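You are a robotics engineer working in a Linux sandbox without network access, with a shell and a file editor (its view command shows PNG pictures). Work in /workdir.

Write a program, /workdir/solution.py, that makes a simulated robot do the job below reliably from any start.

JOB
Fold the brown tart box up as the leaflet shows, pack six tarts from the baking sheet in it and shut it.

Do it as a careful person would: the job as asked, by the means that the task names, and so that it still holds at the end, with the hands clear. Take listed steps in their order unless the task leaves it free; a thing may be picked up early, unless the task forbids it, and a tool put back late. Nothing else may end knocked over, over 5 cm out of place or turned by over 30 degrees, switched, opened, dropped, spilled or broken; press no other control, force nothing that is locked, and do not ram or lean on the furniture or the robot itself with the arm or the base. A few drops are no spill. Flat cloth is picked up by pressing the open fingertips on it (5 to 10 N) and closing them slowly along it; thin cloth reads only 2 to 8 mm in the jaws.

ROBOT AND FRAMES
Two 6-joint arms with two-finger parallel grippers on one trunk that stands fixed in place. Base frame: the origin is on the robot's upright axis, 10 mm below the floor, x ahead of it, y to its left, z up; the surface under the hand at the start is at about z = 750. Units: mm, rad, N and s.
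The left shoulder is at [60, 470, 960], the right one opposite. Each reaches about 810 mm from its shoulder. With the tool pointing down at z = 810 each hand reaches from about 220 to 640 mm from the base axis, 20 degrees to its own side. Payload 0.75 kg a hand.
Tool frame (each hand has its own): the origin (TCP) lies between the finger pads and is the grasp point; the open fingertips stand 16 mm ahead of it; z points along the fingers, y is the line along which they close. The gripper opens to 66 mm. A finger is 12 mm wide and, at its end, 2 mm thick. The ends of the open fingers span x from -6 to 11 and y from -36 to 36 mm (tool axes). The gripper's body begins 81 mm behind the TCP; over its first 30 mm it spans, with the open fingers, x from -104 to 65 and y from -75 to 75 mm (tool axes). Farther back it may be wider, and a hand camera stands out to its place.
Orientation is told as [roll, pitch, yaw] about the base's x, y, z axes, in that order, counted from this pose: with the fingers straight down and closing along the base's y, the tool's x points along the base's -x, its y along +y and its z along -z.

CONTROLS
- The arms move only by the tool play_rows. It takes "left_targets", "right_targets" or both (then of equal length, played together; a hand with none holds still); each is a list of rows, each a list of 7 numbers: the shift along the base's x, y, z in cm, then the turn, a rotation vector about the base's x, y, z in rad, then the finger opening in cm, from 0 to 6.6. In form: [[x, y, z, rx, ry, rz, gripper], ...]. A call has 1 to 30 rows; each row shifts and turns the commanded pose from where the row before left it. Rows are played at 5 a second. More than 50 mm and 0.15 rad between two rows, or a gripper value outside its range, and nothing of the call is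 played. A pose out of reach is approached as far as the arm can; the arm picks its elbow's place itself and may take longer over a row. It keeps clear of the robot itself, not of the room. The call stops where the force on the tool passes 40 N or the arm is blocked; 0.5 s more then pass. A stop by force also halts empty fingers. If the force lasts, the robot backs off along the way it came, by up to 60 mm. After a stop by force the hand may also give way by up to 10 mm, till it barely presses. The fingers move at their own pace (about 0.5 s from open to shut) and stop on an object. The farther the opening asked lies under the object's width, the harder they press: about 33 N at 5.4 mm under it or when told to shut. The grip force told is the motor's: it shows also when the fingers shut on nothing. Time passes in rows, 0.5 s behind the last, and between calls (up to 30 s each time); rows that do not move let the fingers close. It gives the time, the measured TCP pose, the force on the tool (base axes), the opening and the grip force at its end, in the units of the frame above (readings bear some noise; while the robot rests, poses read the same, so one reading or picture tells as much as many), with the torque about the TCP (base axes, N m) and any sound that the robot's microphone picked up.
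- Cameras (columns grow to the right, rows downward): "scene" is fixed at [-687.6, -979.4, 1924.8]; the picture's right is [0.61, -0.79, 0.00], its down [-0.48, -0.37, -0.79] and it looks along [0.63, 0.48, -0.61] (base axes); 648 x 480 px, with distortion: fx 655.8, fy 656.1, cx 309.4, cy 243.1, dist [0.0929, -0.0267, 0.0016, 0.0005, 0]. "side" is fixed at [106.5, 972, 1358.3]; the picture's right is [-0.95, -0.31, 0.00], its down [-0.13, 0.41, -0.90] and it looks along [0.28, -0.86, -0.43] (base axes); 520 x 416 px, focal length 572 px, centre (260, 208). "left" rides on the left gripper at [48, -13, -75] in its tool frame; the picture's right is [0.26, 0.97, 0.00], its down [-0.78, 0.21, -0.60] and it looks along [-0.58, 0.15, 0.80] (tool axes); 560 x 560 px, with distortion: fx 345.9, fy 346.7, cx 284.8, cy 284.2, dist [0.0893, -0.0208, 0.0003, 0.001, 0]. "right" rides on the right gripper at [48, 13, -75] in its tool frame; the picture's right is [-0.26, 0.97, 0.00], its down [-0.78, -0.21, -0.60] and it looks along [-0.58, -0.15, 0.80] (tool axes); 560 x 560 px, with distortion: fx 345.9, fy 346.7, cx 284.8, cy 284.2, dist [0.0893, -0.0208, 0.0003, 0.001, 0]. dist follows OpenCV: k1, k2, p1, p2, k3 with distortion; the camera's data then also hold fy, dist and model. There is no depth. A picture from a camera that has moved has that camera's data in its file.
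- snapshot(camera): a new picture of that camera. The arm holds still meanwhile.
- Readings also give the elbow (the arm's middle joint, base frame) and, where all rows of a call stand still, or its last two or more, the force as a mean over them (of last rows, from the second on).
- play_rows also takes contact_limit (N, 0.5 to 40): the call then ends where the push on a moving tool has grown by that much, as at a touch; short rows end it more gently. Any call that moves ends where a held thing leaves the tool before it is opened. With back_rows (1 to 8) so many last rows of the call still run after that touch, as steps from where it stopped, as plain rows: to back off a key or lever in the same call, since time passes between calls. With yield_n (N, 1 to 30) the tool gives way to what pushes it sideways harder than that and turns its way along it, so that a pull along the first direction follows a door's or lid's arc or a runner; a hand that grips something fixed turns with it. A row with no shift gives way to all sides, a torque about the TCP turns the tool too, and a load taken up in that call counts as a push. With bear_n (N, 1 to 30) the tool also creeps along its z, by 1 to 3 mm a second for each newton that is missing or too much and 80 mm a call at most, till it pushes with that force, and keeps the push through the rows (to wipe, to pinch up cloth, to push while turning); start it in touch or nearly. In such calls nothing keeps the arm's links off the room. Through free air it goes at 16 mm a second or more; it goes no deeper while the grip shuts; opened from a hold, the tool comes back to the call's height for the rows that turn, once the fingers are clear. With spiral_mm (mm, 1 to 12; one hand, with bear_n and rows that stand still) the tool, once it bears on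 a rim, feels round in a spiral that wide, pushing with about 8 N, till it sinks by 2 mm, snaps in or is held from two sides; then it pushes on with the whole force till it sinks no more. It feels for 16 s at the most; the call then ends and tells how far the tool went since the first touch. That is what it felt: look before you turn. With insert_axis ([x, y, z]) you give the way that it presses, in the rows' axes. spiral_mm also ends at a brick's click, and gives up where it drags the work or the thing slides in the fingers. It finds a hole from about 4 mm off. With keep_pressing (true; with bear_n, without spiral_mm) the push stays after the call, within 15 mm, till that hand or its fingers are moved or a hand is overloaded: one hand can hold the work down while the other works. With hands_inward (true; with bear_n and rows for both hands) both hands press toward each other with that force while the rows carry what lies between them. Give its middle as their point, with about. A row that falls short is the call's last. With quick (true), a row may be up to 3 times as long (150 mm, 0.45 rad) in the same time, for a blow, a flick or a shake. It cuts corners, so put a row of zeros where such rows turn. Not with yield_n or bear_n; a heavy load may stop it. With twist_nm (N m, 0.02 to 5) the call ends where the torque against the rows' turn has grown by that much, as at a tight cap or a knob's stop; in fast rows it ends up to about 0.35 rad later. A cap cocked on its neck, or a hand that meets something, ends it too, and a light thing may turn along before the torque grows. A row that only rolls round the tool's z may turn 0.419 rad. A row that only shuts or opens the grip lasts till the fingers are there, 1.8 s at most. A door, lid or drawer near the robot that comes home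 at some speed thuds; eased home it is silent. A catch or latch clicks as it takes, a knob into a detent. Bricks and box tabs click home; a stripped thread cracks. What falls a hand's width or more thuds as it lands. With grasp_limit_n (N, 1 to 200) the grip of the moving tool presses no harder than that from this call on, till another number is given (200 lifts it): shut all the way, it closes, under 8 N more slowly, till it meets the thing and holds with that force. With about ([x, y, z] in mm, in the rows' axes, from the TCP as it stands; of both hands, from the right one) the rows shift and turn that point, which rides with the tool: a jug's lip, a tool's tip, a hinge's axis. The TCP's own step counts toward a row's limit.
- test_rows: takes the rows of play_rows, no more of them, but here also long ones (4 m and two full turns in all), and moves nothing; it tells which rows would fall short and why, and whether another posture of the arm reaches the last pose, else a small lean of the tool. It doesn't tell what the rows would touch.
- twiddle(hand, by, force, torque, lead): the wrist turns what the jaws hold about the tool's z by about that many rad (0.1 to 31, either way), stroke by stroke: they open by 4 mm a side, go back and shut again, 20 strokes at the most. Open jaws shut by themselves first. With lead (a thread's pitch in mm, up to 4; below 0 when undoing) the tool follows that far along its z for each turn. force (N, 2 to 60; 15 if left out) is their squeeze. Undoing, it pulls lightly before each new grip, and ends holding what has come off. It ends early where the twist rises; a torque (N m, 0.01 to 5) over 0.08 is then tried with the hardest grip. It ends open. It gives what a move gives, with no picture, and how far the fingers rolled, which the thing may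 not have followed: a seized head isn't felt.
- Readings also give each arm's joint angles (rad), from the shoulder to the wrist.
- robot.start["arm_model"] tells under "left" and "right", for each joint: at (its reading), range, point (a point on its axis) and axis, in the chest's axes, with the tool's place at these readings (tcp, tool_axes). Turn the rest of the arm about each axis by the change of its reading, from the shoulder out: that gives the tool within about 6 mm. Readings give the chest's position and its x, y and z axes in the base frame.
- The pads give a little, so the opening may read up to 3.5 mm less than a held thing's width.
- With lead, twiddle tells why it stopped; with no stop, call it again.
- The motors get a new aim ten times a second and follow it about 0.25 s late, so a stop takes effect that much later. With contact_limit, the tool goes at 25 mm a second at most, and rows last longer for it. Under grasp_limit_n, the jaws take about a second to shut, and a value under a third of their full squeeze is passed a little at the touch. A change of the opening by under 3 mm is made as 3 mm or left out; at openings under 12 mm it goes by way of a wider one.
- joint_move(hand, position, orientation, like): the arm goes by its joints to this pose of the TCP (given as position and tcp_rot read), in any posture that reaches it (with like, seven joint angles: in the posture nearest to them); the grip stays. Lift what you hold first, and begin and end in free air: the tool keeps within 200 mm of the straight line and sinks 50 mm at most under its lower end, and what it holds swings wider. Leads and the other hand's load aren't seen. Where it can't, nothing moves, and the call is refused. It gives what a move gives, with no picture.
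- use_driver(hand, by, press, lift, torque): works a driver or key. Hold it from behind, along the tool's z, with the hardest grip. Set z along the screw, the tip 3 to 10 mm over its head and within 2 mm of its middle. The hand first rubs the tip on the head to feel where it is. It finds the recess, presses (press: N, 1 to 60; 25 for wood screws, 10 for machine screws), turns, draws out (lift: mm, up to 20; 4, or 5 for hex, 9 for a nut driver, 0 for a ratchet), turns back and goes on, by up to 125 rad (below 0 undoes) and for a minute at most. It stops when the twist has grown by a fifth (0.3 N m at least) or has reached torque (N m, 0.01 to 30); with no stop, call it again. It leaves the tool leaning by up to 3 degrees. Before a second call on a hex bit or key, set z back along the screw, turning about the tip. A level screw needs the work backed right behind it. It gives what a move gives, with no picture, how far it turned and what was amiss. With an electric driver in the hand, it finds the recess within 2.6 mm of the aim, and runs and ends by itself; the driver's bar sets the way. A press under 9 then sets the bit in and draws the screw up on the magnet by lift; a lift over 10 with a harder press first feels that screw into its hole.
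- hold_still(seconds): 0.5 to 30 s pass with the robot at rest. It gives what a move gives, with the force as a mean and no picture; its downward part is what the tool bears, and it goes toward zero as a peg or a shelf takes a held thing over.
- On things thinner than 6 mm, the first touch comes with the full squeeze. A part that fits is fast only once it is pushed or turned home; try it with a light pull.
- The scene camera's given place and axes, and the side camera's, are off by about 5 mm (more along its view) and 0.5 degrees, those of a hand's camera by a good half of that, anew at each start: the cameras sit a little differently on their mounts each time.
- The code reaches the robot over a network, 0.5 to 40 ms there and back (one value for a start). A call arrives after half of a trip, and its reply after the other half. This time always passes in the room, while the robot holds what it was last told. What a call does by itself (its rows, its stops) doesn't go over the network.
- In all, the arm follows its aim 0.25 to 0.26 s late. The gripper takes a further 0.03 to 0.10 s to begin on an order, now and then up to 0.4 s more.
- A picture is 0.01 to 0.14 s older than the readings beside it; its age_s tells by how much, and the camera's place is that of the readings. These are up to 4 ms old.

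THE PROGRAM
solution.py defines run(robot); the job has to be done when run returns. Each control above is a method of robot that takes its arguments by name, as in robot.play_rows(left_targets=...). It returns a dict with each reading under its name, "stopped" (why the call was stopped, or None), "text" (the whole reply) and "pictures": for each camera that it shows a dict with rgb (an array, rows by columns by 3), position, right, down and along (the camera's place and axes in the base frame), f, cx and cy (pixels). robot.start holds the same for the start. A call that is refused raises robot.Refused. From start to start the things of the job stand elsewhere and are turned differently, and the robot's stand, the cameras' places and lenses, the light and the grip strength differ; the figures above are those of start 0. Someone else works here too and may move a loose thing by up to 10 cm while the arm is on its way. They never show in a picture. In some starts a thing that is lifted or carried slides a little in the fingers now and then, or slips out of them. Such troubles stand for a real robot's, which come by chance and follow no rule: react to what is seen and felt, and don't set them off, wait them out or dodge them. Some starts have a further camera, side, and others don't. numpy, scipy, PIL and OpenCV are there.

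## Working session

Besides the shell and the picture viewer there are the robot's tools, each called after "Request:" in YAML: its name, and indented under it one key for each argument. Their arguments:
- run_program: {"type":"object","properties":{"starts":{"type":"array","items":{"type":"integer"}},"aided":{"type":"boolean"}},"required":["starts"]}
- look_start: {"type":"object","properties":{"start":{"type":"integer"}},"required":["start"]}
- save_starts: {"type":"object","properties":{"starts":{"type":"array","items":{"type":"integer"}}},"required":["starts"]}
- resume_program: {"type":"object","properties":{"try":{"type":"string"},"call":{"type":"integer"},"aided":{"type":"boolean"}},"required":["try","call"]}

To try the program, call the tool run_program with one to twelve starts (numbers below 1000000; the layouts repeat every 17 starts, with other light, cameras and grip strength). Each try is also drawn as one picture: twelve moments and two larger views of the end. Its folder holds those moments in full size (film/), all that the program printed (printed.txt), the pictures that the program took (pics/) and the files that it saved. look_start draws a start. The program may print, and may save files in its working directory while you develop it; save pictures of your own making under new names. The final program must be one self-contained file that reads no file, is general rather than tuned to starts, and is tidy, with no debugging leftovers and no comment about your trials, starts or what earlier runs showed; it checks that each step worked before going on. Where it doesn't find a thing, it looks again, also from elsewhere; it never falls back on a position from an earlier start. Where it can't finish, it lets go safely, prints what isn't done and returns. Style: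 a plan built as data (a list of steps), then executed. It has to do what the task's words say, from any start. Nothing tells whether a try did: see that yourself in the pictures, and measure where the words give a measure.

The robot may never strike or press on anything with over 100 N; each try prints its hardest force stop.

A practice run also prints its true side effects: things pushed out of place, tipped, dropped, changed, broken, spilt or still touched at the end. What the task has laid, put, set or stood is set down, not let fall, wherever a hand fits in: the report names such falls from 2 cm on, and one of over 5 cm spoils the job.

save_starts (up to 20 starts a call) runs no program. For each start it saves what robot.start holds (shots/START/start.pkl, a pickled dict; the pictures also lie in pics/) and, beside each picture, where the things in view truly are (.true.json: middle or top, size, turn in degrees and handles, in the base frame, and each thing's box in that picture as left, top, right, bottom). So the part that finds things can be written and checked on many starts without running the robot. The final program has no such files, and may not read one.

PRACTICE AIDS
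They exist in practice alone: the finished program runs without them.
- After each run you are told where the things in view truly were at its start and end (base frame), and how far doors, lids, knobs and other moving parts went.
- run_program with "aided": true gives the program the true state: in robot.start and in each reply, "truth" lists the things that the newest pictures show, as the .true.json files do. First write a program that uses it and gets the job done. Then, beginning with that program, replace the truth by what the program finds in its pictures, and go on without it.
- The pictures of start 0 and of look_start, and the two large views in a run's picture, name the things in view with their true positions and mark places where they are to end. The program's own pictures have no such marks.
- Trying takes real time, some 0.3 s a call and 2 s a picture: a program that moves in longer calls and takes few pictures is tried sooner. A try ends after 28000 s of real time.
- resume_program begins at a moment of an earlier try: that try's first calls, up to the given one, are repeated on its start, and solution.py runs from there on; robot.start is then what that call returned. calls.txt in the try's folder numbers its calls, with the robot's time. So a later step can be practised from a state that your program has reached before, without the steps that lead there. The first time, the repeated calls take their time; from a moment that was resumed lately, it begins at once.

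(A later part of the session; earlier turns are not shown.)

```bash
cd /workdir; ls; wc -l src/*.py; cat dev/mk.sh; cat src/f_folds.py
```

```text
dbg.txt
det.txt
dev
lst.py
pics
runs
shots
solution.py
src
start0
   311 src/a_arm.py
   121 src/b_box.py
   260 src/c_see.py
    68 src/d_room.py
   172 src/e_bench.py
   429 src/f_folds.py
   185 src/g_work.py
   207 src/h_tarts.py
    55 src/i_plan.py
    83 src/z_dev.py
  1891 total
cd /workdir; cat src/[a-z]_*.py $(for f in "$@"; do echo dev/$f; done) > solution.py


# ---------------------------------------------------------------- how the hands fold card

TOE_IN, START_TILT, FLAT, SLIDING = 5.5, -3.0, 7.0, 60.0
OPEN, PRESS, FIRM_PRESS, SETTING_TIME = 65.5, 20.0, 24.0, 3.0
LEANING_OVER = ((-3.2, 0.55), (-2.9, 0.7), (-2.5, 0.9), (-1.6, 1), (0, 1))
FRONT, WALL, WALL_TOP, INNER_WALL, LID = 81.6, 51.1, 6.7, 47.4, 153.0
CORRECTING, TOUCHING = (-1, -1, 0), (0, 0, 1)


@dataclass
class Move:
    """What one hand does next."""
    hand: str
    poses: list                 # in the box's frame
    speed: float = 0            # mm a row; at 0 the hand finds its own way
    squeeze: float = 200
    dwell: float = 0            # seconds to wait afterwards
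    gap: float = None           # only the jaws move, to this opening
    glance: dict = None         # check the box's place afterwards, with the folds as they are by then
    heed: tuple = (0, 0, 0)     # how the later poses follow what the hand is off its last one
    when: callable = None       # a condition on what the hand has felt


@dataclass
class Felt:
    """What a hand has felt in its moves so far, in the box's frame."""
    offset: np.ndarray
    miss: np.ndarray = None
    fingertips: tuple = ()
    gap: float = 0
    clicks: int = 0


def provided(condition, *moves):
    """Moves that are done only if the condition is met when the first of them is due."""
    return [replace(move, when=condition) for move in moves]


def as_long_as(condition, groups):
    """Groups of moves; the condition is checked anew before each."""
    return [move for group in groups for move in provided(lambda felt: condition(felt), *group)]


def on_table(felt):
    """Whether the lower fingertip still stands on the table, with the other one over the card."""
    lower, upper = np.sort(np.array(felt.fingertips)[..., 2]).T
    return upper[-1] - lower[-1] > (3.2 if lower[-1] > lower.min() + 0.4 else 1.6)


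def jaws(hand, gap, squeeze=200, dwell=0):
    return Move(hand, [], 40, squeeze, dwell, gap)


def by_finger(tip, R, gap, other, press=0.0):
    """The pose with one fingertip bearing at `tip`, and the other one off it in the direction `other`."""
    half = np.sign(R[:, 1] @ other) * gap / 2
    return Pose(tip + half * R[:, 1], R, gap, -press * Z, -half)


def rising(outward, angle):
    return cos(angle) * heading(outward) + sin(angle) * Z


def chain(x, outward, *links):
    """The end of a chain of (fold, length) links that begins at the floor's front or back crease."""
    folds, lengths = zip(*links)
    return vec(x, FRONT * sin(outward), CARD / 2) + lengths @ np.array([rising(outward, a) for a in np.cumsum(folds)])


@dataclass
class Stroke:
    """One finger bears on the card inside a crease; the other takes the face's edge up and over as the hand leans in."""
    crease: tuple
    outward: float
    length: float
    start: float                # the face's fold now
    inside: float               # how far inside the crease the finger bears, if the jaws open so wide
    knee: tuple = (0, 0, 0)     # a short face in between: its length, its fold, the most that the face bends against it
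    overhang: float = 0         # room for what stands up beyond the face's edge
    steepest: float = 45        # the hand's greatest tilt
    farthest: float = 180       # the greatest fold that the pushing finger may feel
    press: float = PRESS

    def __post_init__(self):
        self.crease, self.out = vec(*self.crease, 0), heading(self.outward)
        inside, self.inside = self.inside, 0
        out, self.height = np.maximum(self.edge(self.start, 0), (-self.length, 0))
        self.under = min(0.148 * self.height + 3.5, 0.5 * self.height)
        self.outside = max(out + 5 - self.under, 9)
        self.inside = min(inside, OPEN - self.outside)

    def axes(self, tilt):
        return tool((self.outward + 90) % 180, tilt, self.outward)

    def foot(self, angle, tilt):
        """The face's inner edge from the bearing fingertip: outward, and up."""
        length, fold, bend = self.knee
        fold = max(fold, angle - bend)
        return self.inside + length * cos(fold), length * sin(fold) - CARD / 2 - 2 * sin(max(tilt, 0))

    def edge(self, angle, tilt):
        """The face's outer edge from the bearing fingertip: across the jaws, and up along the fingers."""
        out, high = self.foot(angle, tilt)
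        out += self.length * cos(angle) + CARD / 2 * sin(angle)
        high += self.length * sin(angle) - CARD / 2 * cos(angle)
        return out * cos(tilt) + high * sin(tilt), high * cos(tilt) - out * sin(tilt)

    def gap(self, angle, tilt):
        if angle < 90 + tilt - TOE_IN:
            across, along = self.edge(angle, tilt)
            return across - along * sin(TOE_IN)
        out, high = self.foot(angle, tilt)
        return (CARD / 2 + out * sin(angle) - high * cos(angle)) / sin(angle - tilt)

    def pose(self, tilt, gap, press=0.0, slack=0.0, leaning=1.0):
        tip = self.crease - self.inside * self.out + (CARD - 0.3 + 2 * sin(max(tilt, 0))) * Z
        pose = by_finger(tip, self.axes(tilt), gap, self.out)
        return replace(pose, gap=gap - slack, force=-press * (Z + 0.15 * (leaning > 0) * self.out), lever=leaning * pose.lever)

    def following(self, pairs, press):
        return [self.pose(tilt, self.gap(angle, tilt), press) for angle, tilt in pairs]

    def lifting(self, goal):
        """Pairs of fold angle and tilt at which the edge stays put on the pad."""
        held, pairs = self.edge(self.start, START_TILT)[1], [(self.start, START_TILT)]
        while pairs[-1][0] < min(goal, pairs[-1][1] + SLIDING):
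            angle = min(pairs[-1][0] + 6, goal)
            tilt = min(np.arange(START_TILT, 60, 0.25), key=lambda t: abs(self.edge(angle, t)[1] - held))
            if tilt > self.steepest:
                break
            pairs.append((angle, tilt))
        return pairs

    def closing(self, first, leaning, goal):
        """The pairs that follow once the edge can slide on the pad; at last the fingertip pushes the face."""
        pairs, radius = [], self.length - 19
        if first - leaning < SLIDING or first >= goal:
            return pairs
        for angle in np.linspace(first, goal, int((goal - first) / 6) + 2)[1:]:
            upright = max(angle, 90)
            tilt = np.degrees(np.arctan2(radius * sin(upright) - CARD / 2 * (1 + cos(upright)) + 2,
                                         self.inside + radius * cos(upright)))
            tilt = leaning + min(1, (angle - first) / min(30, goal - first)) * (min(tilt, self.steepest) - leaning)
            across, along = self.edge(angle, tilt)
            if across + along * sin(TOE_IN) < 2:
                break
            pairs.append((angle, tilt))
        return pairs

    def descent(self):
        gap = self.inside + self.outside
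        down = self.pose(START_TILT, gap, leaning=0)
        wide = down.moved((self.under + self.overhang - (66 - gap) / 2 * (self.start > 45)) * self.out,
                          gap=66 if self.start > 45 else gap)
        return [Move("right", [wide.up(max(75, self.height + 45))], glance={}),
                Move("right", [wide.up(max(7, self.height / 2))], 10),
                Move("right", [down.up(2), down, replace(down, force=-6 * Z)], 3, heed=TOUCHING)]

    def pinched(self, angle, tilt, slack, leaning=1.0):
        """A pose of a lift; the jaws may close by `slack`, though not till a finger slides onto the crease."""
        room = (self.inside - 2.4) * cos(tilt) if self.inside > 4 and self.start >= FLAT else slack
        press = np.interp(tilt, (14, 28, 45), (FIRM_PRESS if self.start < 12 else self.press, self.press - 2, self.press - 4))
        slack *= np.clip((SLIDING - angle + tilt) / 25, 0, 1)
        return self.pose(tilt, self.gap(angle, tilt), press, min(room, slack), leaning)

    def pinching(self, pairs):
        """A face that lies low is pinched edgewise, lightly, so that it comes up with the leaning hand."""
        slack, squeeze = (9, 9) if self.start < 12 else (6, 7)
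        self.inside, self.crease = self.inside - 2, self.crease - self.out
        gap = self.gap(self.start, START_TILT)
        bearing = [self.pose(START_TILT, gap, press, leaning=share) for press, share in ((6, 0), (6, 0), (self.press, 0.3))]
        leaning = [self.pinched(self.start, tilt, slack, share) for tilt, share in LEANING_OVER]
        return [Move("right", bearing, 4, 9), Move("right", leaning + [self.pinched(*pair, slack) for pair in pairs[1:]], 15, squeeze)]

    def picking(self, goal):
        """For a flat face the hand stands on its outer finger beside the edge, and leans over to the inner one
        till the outer only just leaves the table; then the jaws close."""
        self.inside = OPEN - self.length if self.overhang else 0.55 * (OPEN - self.length)
        self.crease = self.crease - min(self.overhang, 2) * self.out
        down = by_finger(self.crease + (OPEN - self.inside) * self.out, self.axes(-5.5), OPEN, -self.out, 7)
        wide, pairs = down.moved(1.5 * self.overhang * self.out), self.lifting(goal)
        leaning = [self.pose(-4 + 0.5 * k, OPEN, FIRM_PRESS, leaning=min(1, 0.45 + 0.15 * k)) for k in range(11)]
        return [Move("right", [wide.up(75)], glance={}), Move("right", [wide.up(18)], 10),
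                Move("right", [wide.up(9), down.up(8)], 3, heed=CORRECTING),
                Move("right", [down.up(4), down.up(0), down], 3, heed=TOUCHING),
                *[Move("right", [self.pose(-4.5, OPEN, press, leaning=0.3)], 4) for press in (17, FIRM_PRESS - 2)],
                *as_long_as(on_table, [[Move("right", [pose], 15, 11)] for pose in leaning]),
                jaws("right", self.inside + self.length - 9, 11, 0.5),
                Move("right", [self.pinched(*pair, 9) for pair in [np.mean(pairs[:2], 0), *pairs[1:]]], 15, 11), *self.release(pairs)]

    def pushing(self, pairs):
        return [Move("right", [self.pose(START_TILT, self.inside + self.outside, self.press)], 4), *self.stages(pairs)]

    def gives(self, felt):
        """Whether the face may be pushed on: the hand is not forced up, and the fold has not gone too far."""
        tip = max(felt.fingertips[-1], key=lambda tip: tip[2]) - self.crease
        return felt.miss[2] < 4 and np.degrees(np.arctan2(tip[2] - CARD / 2, tip @ self.out)) < self.farthest

    def stages(self, pairs):
        """Push the face over in short moves; near the end, only for as long as it gives."""
        early = self.following([pair for pair in pairs if pair[0] <= 147], self.press)
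        late = self.following(pairs[len(early):], self.press)
        return ([Move("right", early[first:first + 2], 6) for first in range(0, len(early), 2)]
                + as_long_as(self.gives, [[Move("right", [pose], 6)] for pose in late]))

    def release(self, pairs):
        """Hold the fold till it has set, then let it spring back without dragging on it."""
        last, tilt = pairs[-1]
        back = Move("right", [self.pose(tilt, min(66, self.gap(last, tilt) + wider), 7) for wider in (3, 12)], 4, 8)
        if last > 145:
            back = Move("right", self.following([pair for pair in pairs[::-1] if 110 < pair[0] < 142][::2], 8), 4)
        tilt = max(tilt, 30)
        return [Move("right", [], 1, dwell=SETTING_TIME), back,
                Move("right", [self.pose(tilt / 2, 66, 4), self.pose(0.4 * tilt, 66).up(10), self.pose(0, 66).up(75)], 11)]

    def moves(self, goal):
        if self.start < FLAT:
            return self.picking(goal)
        moves, pairs = self.descent(), self.lifting(goal)
        rest = self.closing(*pairs[-1], goal)
        moves += self.pinching(pairs) + self.stages(rest) if self.start < 45 else self.pushing(pairs[1:] + rest)
        return moves + self.release(pairs + rest)


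def fold_face(angles, name, goal, inside, farthest=180):
    """A face that falls just short after a full stroke is folded a little farther."""
    panel, start = PANELS[name], max(angles[name], 0)
    return Stroke(panel.crease, panel.outward, panel.length, start, inside, farthest=farthest + max(start - 76, 0)).moves(goal)


def break_wall_top(angles):
    """Lift the inner wall's edge, with the bearing finger behind both creases of the wall top."""
    edge = chain(0, 90, (0, WALL), (angles["wall top"], WALL_TOP), (angles["inner wall"], INNER_WALL))
    start = np.degrees(np.arctan2(edge[2] - CARD / 2, edge[1] - FRONT - WALL))
    return Stroke(PANELS["wall top"].crease, 90, WALL_TOP + INNER_WALL, max(start, 0), 12).moves(80)


def break_inner_wall(angles):
    """Lift the inner wall's edge while the bearing finger keeps the wall top flat."""
    start = angles["wall top"] + angles["inner wall"] - 12
    return Stroke(PANELS["inner wall"].crease, 90, INNER_WALL, max(start, 8), 0.5).moves(70)


def curl(angles, bend, upright, goal, inside):
    """Draw the inner wall over the front wall, so that both creases of the wall top give."""
    stroke = Stroke(PANELS["wall top"].crease, 90, INNER_WALL, angles["wall top"] + angles["inner wall"], inside,
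                    (WALL_TOP, angles["wall top"], bend))
    pairs = stroke.lifting(goal)
    first, leaning = pairs[-1]
    upright = max(first + 1, upright)
    pairs += [(angle, np.interp(angle, (first, upright, goal), (leaning, max(leaning, min(upright - 84.5, 24)), 47)))
              for angle in np.linspace(first, goal, int((goal - first) / 6) + 2)[1:]]
    return stroke.descent() + stroke.pushing(pairs) + stroke.release(pairs)


def front_stroke(angles, x=0, **manner):
    length = WALL + CARD / 2 + WALL_TOP * cos(angles["wall top"])
    return Stroke((x, FRONT), 90, length, max(angles["front wall"], 0), 26, **manner)


def raise_front(angles):
    overhang = INNER_WALL * cos(angles["front wall"] + angles["wall top"] + angles["inner wall"])
    return front_stroke(angles, overhang=max(overhang, 0) + 7 * (angles["front wall"] < FLAT)).moves(90)


def fold_ear(angles, name):
    """One finger bears on the floor like the leg of a compass; the other sweeps the ear round."""
    hinge = vec(*PANELS[name].crease, 0)
    side, end = np.sign(hinge[:2])

    def pose(sweep, gap, press=PRESS + 1):
        toward = end * (90 + side * sweep)
        return by_finger(hinge + vec(-20 * side, -39 * end, CARD), tool(side * end * sweep, 6, toward), gap, heading(toward), press)

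    path = np.array([(-65, 66), (-45, 66), (-18, 66), (0, 58), (14, 44), (30, 30), (46, 18), (62, 6)])
    down, free = pose(*path[0], 0), pose(0, 58, 5)
    return [Move("right", [down.up(110)], glance={}), Move("right", [down.up(6)], 10), Move("right", [down, pose(*path[0])], 3),
            *[Move("right", [pose(*step) for step in np.linspace(a, b, 4)[1:]], 9) for a, b in zip(path, path[1:])],
            Move("right", [], 1, dwell=SETTING_TIME),
            Move("right", [pose(46, 20), pose(30, 33), pose(14, 47), free, free.up(6), free.up(90)], 14)]


def side_grip(name):
    return Pose(vec(*PANELS[name].crease, CARD / 2) + 22 * rising(PANELS[name].outward, 91), tool(90, 1, PANELS[name].outward), 45)


def straighten(angles, name, shift=None):
    """Hold a side upright by its faces, and with `shift` carry the box along the table by it."""
    here = side_grip(name)
    there = shift.place(here) if shift else here
    return [Move("right", [here.up(60)], glance={}), Move("right", [here.up(35), here], 8), jaws("right", 0, 20),
            Move("right", [replace(there, gap=0)], 10, 20, dwell=1), jaws("right", 45), Move("right", [there, there.up(60)], 15)]


def drag(x, y, shift):
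    """Slide the flat blank with the open fingertips."""
    here = Pose(vec(x, y, CARD), tool(20), 66, -12 * Z)
    there = here.moved(shift.origin + 10 * unit(shift.origin))
    return [Move("right", [here.up(70)], glance={}), Move("right", [here.up(3)], 12), Move("right", [here.up(0), here], 4),
            Move("right", [there], 8), Move("right", [there.up(0), there.up(70)], 12)]


def capping(x, y, z, gap, tilt=45, press=0):
    return by_finger(vec(x, y, z), tool(0, tilt, -90), gap, Y, press)


def straddling(folds, depth, tilt=0, gap=None):
    """One fingertip on the inner wall, `depth` mm from its crease; the other finger outside the front wall."""
    tip = chain(62, 90, *zip((*folds, -90), (WALL, WALL_TOP, depth, CARD / 2)))
    width = FRONT + CARD / 2 - tip[1]
    gap = gap or width + max(0, sin(tilt - TOE_IN)) * (50 - tip[2] - sin(tilt) * width / 2)
    return by_finger(tip, tool(0, tilt, 90) @ turn(Y, 10), gap, Y)


def on_wall_top(x, y, z, press):
    return Pose(vec(x, y, z), tool(20, 54, -70), 0, -press * Z)


def tabs_out(felt):
    """Whether the inner wall is down between the jaws, though its tabs have not both clicked."""
    return felt.clicks < 2 and felt.gap < 20


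def roll_over(angles):
    """The right hand stands the front wall up, the left keeps it there, the right curls the inner wall into its slots.
    If the tabs do not click, the left hand presses the wall's top down while the right nips it again."""
    if angles["front wall"] < 26:
        return raise_front(angles)
    standing = front_stroke(angles, 12, steepest=39, press=17).moves(88)[:-3]
    last = [pose for move in standing for pose in move.poses][-1]
    opened = by_finger(last.p + last.lever * last.R[:, 1], last.R, 66, Y, 5)
    hold, press, above = on_wall_top(-72, 54, 52, 14), on_wall_top(-55, 71, 54, 24), straddling((84, 85, 28), 36, gap=58)
    curling = [straddling(*step) for step in (((88, 90, 45), 35, 4), ((90, 92, 55), 37, 10), ((90, 95, 63), 42, 12),
                                              ((90, 88, 76), 42, 12), ((90, 80, 91), 42, 11), ((90, 70, 110), 42, 9))]
    nip, ease = jaws("right", 0, dwell=1.5), Move("right", [replace(curling[-1], gap=17)] * 3, 6)
    leave = Move("left", [hold.up(22), hold.up(47).moved(65 * Y), hold.up(92).moved(vec(-50, 165, 0))], 10)
    return [Move("left", [hold.up(140).moved(vec(-25, 145, 0))]), *standing,
            Move("left", [hold.up(62), hold.up(27)], 12), Move("left", [hold.up(3), hold], 4),
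            Move("right", [replace(last, force=-5 * Z, gap=min(last.gap + 8, 66))], 6, 8),
            Move("right", [opened, opened.up(3), opened.up(3).back(70), opened.up(70).back(90)], 10),
            Move("right", [above.up(70)], 25, glance={"front wall": 85, "wall top": 70, "inner wall": 40}),
            Move("right", [above.up(5), straddling((84, 88, 38), 36, gap=41)], 6), leave,
            *[Move("right", [pose], 4) for pose in curling], nip, ease,
            *provided(tabs_out, nip, Move("left", [press.up(40), press.up(18)], 12), Move("left", [press.up(3), press], 4, dwell=1), ease),
            *as_long_as(tabs_out, [(nip, ease)] * 3), *provided(tabs_out, Move("left", [press.up(10)], 6), leave),
            Move("right", [*curling[-2::-1], above.up(5)], 6), Move("right", [above.up(15, gap=66), above.up(90, gap=66)], 12)]


def held_by_front(moves):
    grip = Pose(vec(-50, FRONT - CARD, 18), tool(0), 40)
    return [Move("left", [grip.up(90)], glance={}), Move("left", [grip], 10), jaws("left", 0), *moves,
            jaws("left", 40), Move("left", [grip.up(70)], 15)]


def iron_ear(angles, name):
    """Push a back ear nearly flat against its side, so that it stays clear of the back wall."""
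    side = np.sign(PANELS[name].crease[0])

    def behind(fold, room=0):
        normal = vec(side * cos(fold), -sin(fold), 0)
        return Pose(vec(*PANELS[name].crease, 34) + 4.5 * Y + 28 * vec(-side * sin(fold), -cos(fold), 0)
                    + (CARD / 2 + room + np.abs(normal) @ [11, 9, 0]) * normal, tool(0, 16, 90), 0)

    start = behind(min(angles[name], 80), 8)
    return held_by_front([
        Move("right", [start.up(80)]),
        Move("right", [start.up(30), start, *map(behind, range(80, 171, 10))], 8, dwell=SETTING_TIME),
        Move("right", [*map(behind, range(160, 89, -20)), behind(85, 4), behind(85, 4).up(90)], 14)])


def on_lid(x, back, lid, along, depth=-CARD / 2):
    return chain(x, -90, (back, WALL), (lid, along), (90, depth))


def raise_back(angles):
    """Take the far wing by its faces and turn the back wall up with it."""
    def wing(fold, gap=0):
        return Pose(on_lid(PANELS["far wing"].crease[0], fold, 0, 70, 22), tool(90, fold - 40, -90), gap)

    start = max(angles["back wall"], 0)
    first, last = wing(start, 40), wing(30, 36)
    return held_by_front([
        Move("right", [first.back(60).up(40)], glance={}), Move("right", [first.back(60), first], 10), jaws("right", 0, 12),
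        Move("right", [wing(fold) for fold in np.linspace(start, 76, 8)], 8, 12, SETTING_TIME),
        Move("right", [wing(60), wing(45), wing(30)], 8, 12), jaws("right", 36),
        Move("right", [last.back(70), last.back(70).up(50)], 12)])


def shut_lid(angles):
    """The right hand pushes the lid over; the left tucks the flap in and presses the lid home."""
    def pusher(back, lid, along=125):
        steep = max(back + lid, 81)
        return Pose(on_lid(55, back, lid, LID) - (LID - along) * rising(-90, steep)
                    + (2.5 if steep < 150 else 1.5) * rising(-90, steep - 90), tool(0, 30, 90), 0)

    def tucker(ajar, flap, along=28, room=0):
        top = on_lid(-50, 90, 90 - ajar, 126)
        span = chain(-50, -90, (90, WALL), (90 - ajar, LID), (flap, along), (-90, CARD / 2 + room)) - top
        return capping(*top, np.linalg.norm(span), np.degrees(np.arctan2(-span[2], span[1])))

    def presser(ajar, gap, tilt, press=0):
        return capping(*on_lid(-50, 90, 90 - ajar, 126), gap, tilt, press)

    back, lid, flap = angles["back wall"], angles["lid"], min(angles["flap"], 70)
    if lid < 20:
        way = ((22, 0), (35, 0), (45, 0), (55, 0), (65, 3), (78, 5), (88, 8), (89, 20), (89, 32), (89, 42), (90, 52), (90, 59))
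    else:
        way = ((back - 6, lid - 5, 14), (60, 48, 14), (75, 48, 14), (91, 50, 14), (91, 56, 30), (91, 59, 70), (90, 60, 115))
    pushing = [pusher(*step) for step in way]
    stop, backing = Pose(vec(-45, 76, 56), tool(0, 45, -90), 0), Pose(vec(-50, -85, 14), tool(0, 35, 90), 0)
    behind, over, home = pushing[0].moved(-25 * Y), tucker(21, flap, room=6), presser(0, 60, 2)
    return [Move("left", [stop.up(60, gap=66)], glance={}), Move("left", [stop.up(25), stop.up(3), replace(stop, force=-12 * Z)], 6),
            Move("right", [behind.up(130)]), Move("right", [behind, pushing[0]], 10),
            *[Move("right", pushing[k:k + 4], 8) for k in range(1, len(pushing), 4)],
            Move("left", [stop.moved(vec(0, 8, 6)), stop.moved(vec(0, 90, 40), gap=66)], 12),
            Move("right", [pusher(90, 69, 110)], 6), Move("left", [], 1, glance={"back wall": 90, "lid": 69}),
            Move("left", [over.moved(vec(0, 80, 40)), over.up(25), over], 10), Move("left", [tucker(20, flap + 5)], 6),
            Move("right", [pusher(90, 69, 110).up(20)], 6),
            Move("right", [replace(backing, p=vec(40, -100, 100)), backing.moved(-12 * Y), backing], 10),
            Move("left", [tucker(21, 75), tucker(22, 90), tucker(22, 103), tucker(20, 120)], 4),
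            Move("left", [tucker(11, 120, 24)], 4),
            *[Move("left", [tucker(22, more - 12), tucker(22, more), tucker(20, more), tucker(11, more, 24)], 4,
                   when=lambda felt: felt.miss[2] > 6) for more in (132, 144, 156)],
            Move("left", [presser(10, 34, 25), presser(10, 38, 8), presser(8, 50, 2)], 4),
            Move("left", [presser(4, 60, 2), home, presser(-1, 60, 2, 3)], 4, dwell=SETTING_TIME),
            Move("right", [backing.moved(-15 * Y), backing.moved(vec(0, -60, 120), gap=66)], 12),
            Move("left", [home.up(8), home.moved(vec(0, 60, 100))], 8)]
```

```bash
cd /workdir; cat src/g_work.py src/i_plan.py
```

```text
# ---------------------------------------------------------------- working on the box

ROOMY, TIGHT = 25.0, -4.0


class Folder(Bench):
    """Keeps track of the box, puts it where the hands can work on it, and does the moves."""

    doubted, empty, locked = False, True, ()

    def vantage_points(self, arm, creases):
        """The two poses from which the camera tells most about the box's place and about these creases."""
        columns = [0, 1, 5] + [6 + CREASES.index(name) for name in creases]
        corners = self.box.corners()
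        target = np.mean([corners[name].mean(0) for name in ("floor", *creases)], 0)
        options = []
        for x, y, yaw in itertools.product((-130, 0, 130), (-150, 0, 150), (-45, 0, 45, 90, 135)):
            pose = aimed(vec(target[0] + x, target[1] + y, self.room.level + 230), target, yaw)
            if self.comfortable(arm, pose):
                edges = self.foreseen(arm, pose)
                slope = edges.slope[:, columns] * edges.trust[:, None]
                options.append((slope.T @ slope + 0.2 * np.eye(len(columns)), pose))
        pairs = sorted(itertools.combinations(options, 2), key=lambda pair: np.linalg.inv(pair[0][0] + pair[1][0]).diagonal()
                       @ np.r_[10, 10, 50, np.ones(len(creases))])
        return [pose for _, pose in pairs[0]] if pairs else self.overviews(arm)

    def look(self, outcome):
        """Measure where the box is and how it is folded; search the table for it if it is not where it was."""
        self.park(self.left)
        for needed in (0.76, 0.68, 0.58, 0.48):
            views = list(self.views_from(self.right, self.vantage_points(self.right, outcome)))
            box = measure_box(self.box, views, outcome, self.locked)
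            good, total = agreement(box, views)
            self.report(box, views, outcome)  # DEV
            if good > max(needed * total, 40):
                self.box = box
                return
            views += self.views_from(self.right, self.overviews(self.right)[:3])
            places = [measure_box(place, views, outcome, self.locked)
                      for view in views for place in likely_places(self.box, view, count=2)
                      if np.linalg.norm(place.origin - self.box.origin) < 250 and abs(place.yaw - self.box.yaw) < 110]
            found = max(places, key=lambda place: merit(place, views), default=self.box)
            self.box = replace(found, angles=self.box.angles) if merit(found, views) > 0 else self.box
        raise Failed("the box is not to be seen")

    def glance(self, arm, folds):
        """Whether the hand's camera still shows the box where it is thought to be; take up a small shift."""
        view, expected = self.picture(arm), self.box.folded(folds)
        box = fit_box(expected, [view], dict.fromkeys(expected.bent(self.locked), 3), 12, 2)
        good, total = agreement(box, [view], tolerance=2.5)
        dbg('  glance', self.box.local(box.origin)[:2], round(box.yaw - self.box.yaw, 1), f'{good:.0f}/{total:.0f}', self.off(box))  # DEV
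        if good > max(0.5 * total, 30):
            self.box = replace(box, angles=self.box.angles)
        return good > 0.3 * total - 3

    def footing(self, box, outline):
        """How far the box may shift before it meets another thing or hangs over the table's edge."""
        R = turn(Z, box.yaw)
        points, bearing = box.origin + outline @ R.T, box.origin + BEARING_POINTS @ R.T
        return min(self.room.clearance(points) - 5, self.room.at(self.room.from_edge, bearing).min(),
                   box.origin[0] - ROBOT_FRONT - 70)

    def margin(self, moves, box, hopeless=-1000):
        """By how many mm the moves stay within the arms' easy reach and clear of the room, with the box there."""
        least, postures = ROOMY, {}
        for move in moves:
            arm = self.arms[move.hand]
            for pose in map(box.place, move.poses[:-1][::3] + move.poses[-1:]):
                before = postures[arm] if move.speed else USUAL_POSTURE
                try:
                    postures[arm] = q = arm.solve(pose, before)
                except Unreachable:
                    return -1000
                least = min(least, arm.ease(q), self.clearance(arm, q, pose.gap))
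                if move.speed and (q[4] * before[4] < 0 or np.abs(q - before).max() > 2.5):
                    return -1000
                if pose.force[2] < -10:
                    least = min(least, self.room.at(self.room.from_edge, pose.fingertips()).min() - 3,
                                (np.hypot(*(pose.p - arm.shoulder)[:2]) - 265) / 2)
                if least <= hopeless:
                    return least
        return least

    def ways_to(self, place):
        """The ways in which the box can be brought to the place: by a side that stands, or by sliding it."""
        angles, shift = self.box.angles, Box(self.box.local(place.origin), place.yaw - self.box.yaw)
        return ([straighten(angles, name, shift) for name in SIDES if angles[name] > 65]
                + [drag(*spot, shift) for spot in ((0, -60), (60, 0), (-60, 0)) if not shift.yaw and self.empty])

    def better_place(self, moves, outline, present):
        """The moves that bring the box to the best place for these moves, if that is better than where it is."""
        best, best_place, best_way = present + 3, self.box, None
        passable = min(self.footing(self.box, outline), 0) - 1
        xs, ys, yaws = range(240, 501, 20), range(-420, 61, 30), range(-30, 31, 10)
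        for _ in range(2):
            yaws = [self.box.yaw, *yaws] if max(self.box.angles[name] for name in SIDES) > 65 else [self.box.yaw]
            places = [Box(vec(x, y, self.room.level), yaw) for x, y, yaw in itertools.product(xs, ys, yaws)]
            for cost, place in sorted(((self.bother(place), place) for place in places), key=lambda pair: pair[0]):
                score = self.footing(place, outline) - cost
                if score > best and (score := min(score, self.margin(moves, place, best + cost) - cost)) > best:
                    between = [Box(self.box.origin + t * (place.origin - self.box.origin),
                                   self.box.yaw + t * (place.yaw - self.box.yaw)) for t in np.arange(0.1, 1, 0.2)]
                    room, way = max(((self.margin(way, self.box), way) for way in self.ways_to(place)), key=lambda pair: pair[0])
                    if room > TIGHT and min(self.footing(box, outline) for box in between) > passable:
                        best, best_place, best_way = score, place, way
            xs, ys, yaws = vec(*best_place.origin[:2], best_place.yaw)[:, None] + np.outer((8, 12, 4), (-1, 0, 1))
        dbg('  place', round(present), '->', round(best), best_place.origin[:2], round(best_place.yaw), bool(best_way)); self.aimed_at = best_place  # DEV
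        return best_place, best_way

    def bother(self, place):
        return 0.1 * abs(place.yaw) + 0.01 * np.linalg.norm(place.origin - self.box.origin)

    def prepare(self, recipe, creases=()):
        """Bring the box where the recipe's moves can be done, and give these moves."""
        for left in (3, 2, 1, 0):
            moves, outline = recipe(self.box.angles), Box(np.zeros(3), 0, self.box.angles).cloud()
            room = self.margin(moves, self.box)
            present = min(room, self.footing(self.box, outline))
            if present >= 8 or not left:
                break
            place, way = self.better_place(moves, outline, present - self.bother(self.box))
            if not way:
                break
            self.perform(way)
            self.box = replace(place, angles=self.box.angles)
            self.look({name: self.box.angles[name] for name in creases})
        if room < TIGHT:
            raise Failed("there is no room for the hands")
        return moves

    def do(self, move, felt):
        arm, poses = self.arms[move.hand], [self.box.place(pose.moved(felt.offset)) for pose in move.poses]
        if move.gap is not None:
            poses = [replace(arm.goal, gap=move.gap)] * 2
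        if not move.speed:
            self.travel(arm, *poses)
        elif poses:
            self.glide(arm, *poses, speed=move.speed, grasp_limit_n=move.squeeze)
        felt.miss, felt.gap = self.box.local(arm.tips().p) - self.box.local(arm.goal.p), arm.gap
        felt.offset = felt.offset + move.heed * felt.miss
        felt.fingertips += (self.box.local(arm.tips().fingertips()) - felt.offset * Z,)
        self.show(arm, move, felt)  # DEV
        if move.speed and np.linalg.norm(felt.miss) > 22 or felt.offset[2] > 8:
            raise Stopped("the hand is held up")
        if move.dwell:
            self.take(self.robot.hold_still(seconds=move.dwell))
        if move.glance is not None and not self.glance(arm, move.glance) and not self.doubted:
            self.doubted = True
            raise Stopped("the box has moved")

    def perform(self, moves, aside=0.0):
        """Do the moves; back off if the box is not where it was seen, or if a hand is stopped or held up."""
        self.clicks, called_for, felt = 0, {None: True}, {hand: Felt(aside * (X + Y)) for hand in HANDS}
        try:
            self.park(self.other(self.arms[moves[0].hand]))
            for move in moves:
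                self.number = [m is move for m in moves].index(True)  # DEV
                if move.when not in called_for:
                    called_for[move.when] = move.when(replace(felt[move.hand], clicks=self.clicks))
                if called_for[move.when]:
                    self.do(move, felt[move.hand])
            self.doubted = False
        except (Stopped, Unreachable) as why:
            dbg('  !! back off:', repr(why))  # DEV
            self.back_off()

    def lock(self, folds):
        """Take these folds as fixed from now on."""
        self.box, self.locked = self.box.folded(folds), tuple(folds)

    def fold(self, recipe, outcome, counted, wanted, enough, tries):
        """Repeat the recipe till the counted creases together are folded as far as is wanted, or at last far enough.
        While they stay flat, each try is aimed a little differently."""
        def folded():
            return sum(self.box.angles[name] for name in counted)

        for attempt in range(tries + 3):
            if folded() >= (wanted if attempt < tries else enough):
                return
            self.perform(self.prepare(recipe, outcome), (0, 0, 2.5, -2.5)[attempt % 4] * (folded() < FLAT))
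            self.look(outcome)
        if folded() < enough:
            raise Failed("the fold does not hold")


# ---------------------------------------------------------------- the plan

@dataclass
class Step:
    name: str
    action: callable
    details: tuple = ()


def folding(name, outcome, recipe, *details, wanted, enough, tries, counted=None):
    """A step that repeats a recipe till the creases, together, stay folded by so many degrees."""
    return Step(name, Folder.fold, (lambda angles: recipe(angles, *details), outcome, counted or outcome, wanted, enough, tries))


def hood(top, inner):
    return {"wall top": top, "inner wall": inner}


PLAN = [
    Step("find the flat box", Bench.survey),
    *[folding(f"fold the {side} up", {side: 85}, fold_face, side, 174, 57, 145, wanted=82, enough=78, tries=14) for side in SIDES],
    *[folding(f"fold the {ear} in", {ear: 85}, fold_ear, ear, wanted=74, enough=66, tries=2) for ear in EARS],
    folding("break the wall top's crease", hood(20, 0), break_wall_top, wanted=17, enough=12, tries=7),
    folding("break the inner wall's crease", hood(12, 32), break_inner_wall, wanted=41, enough=26, tries=4),
    folding("bend the inner wall up", hood(40, 32), curl, 60, 80, 126, 22, wanted=58, enough=52, tries=2),
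    folding("bend the inner wall over", hood(56, 32), curl, 60, 120, 156, 42, wanted=82, enough=76, tries=2),
    folding("fold the front wall up", {"front wall": 45}, raise_front, wanted=32, enough=28, tries=3),
    *[folding(f"set the {side} upright", {side: 88}, straighten, side, wanted=89, enough=70, tries=1) for side in SIDES[::-1]],
    folding("roll the inner wall over the ears", {"front wall": 90, **hood(84, 96)}, roll_over, wanted=252, enough=252, tries=3),
    Step("take the tray as locked", Folder.lock, (LOCKED_TRAY,)),
    *[folding(f"fold the {wing} up", {wing: 96}, fold_face, wing, 168, 48, wanted=88, enough=82, tries=10) for wing in WINGS],
    folding("fold the flap up", {"flap": 55}, fold_face, "flap", 100, 26, wanted=48, enough=42, tries=7),
    *[folding(f"press the {ear} in", {ear: 95}, iron_ear, ear, wanted=88, enough=82, tries=2) for ear in EARS[2:]],
    folding("fold the back wall up", {"back wall": 32}, raise_back, wanted=18, enough=14, tries=2),
    Step("pack six tarts", Packer.pack),
    folding("shut the lid", {"back wall": 90, "lid": 90, "flap": 88}, shut_lid, wanted=174, enough=174, tries=3,
            counted=("back wall", "lid")),
]


def run(robot):
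    worker = Packer(robot)
    troubles = (Failed, Stopped, Unreachable, robot.Refused)
    for number, step in enumerate(PLAN):
        try:
            step.action(worker, *step.details)
        except troubles as why:
            print(f"Could not {step.name}: {why}. Not done:", "; ".join(each.name for each in PLAN[number:]))
            break
    else:
        print("The box is folded up, holds six tarts and is shut.")
    with contextlib.suppress(*troubles):
        worker.back_off()
```

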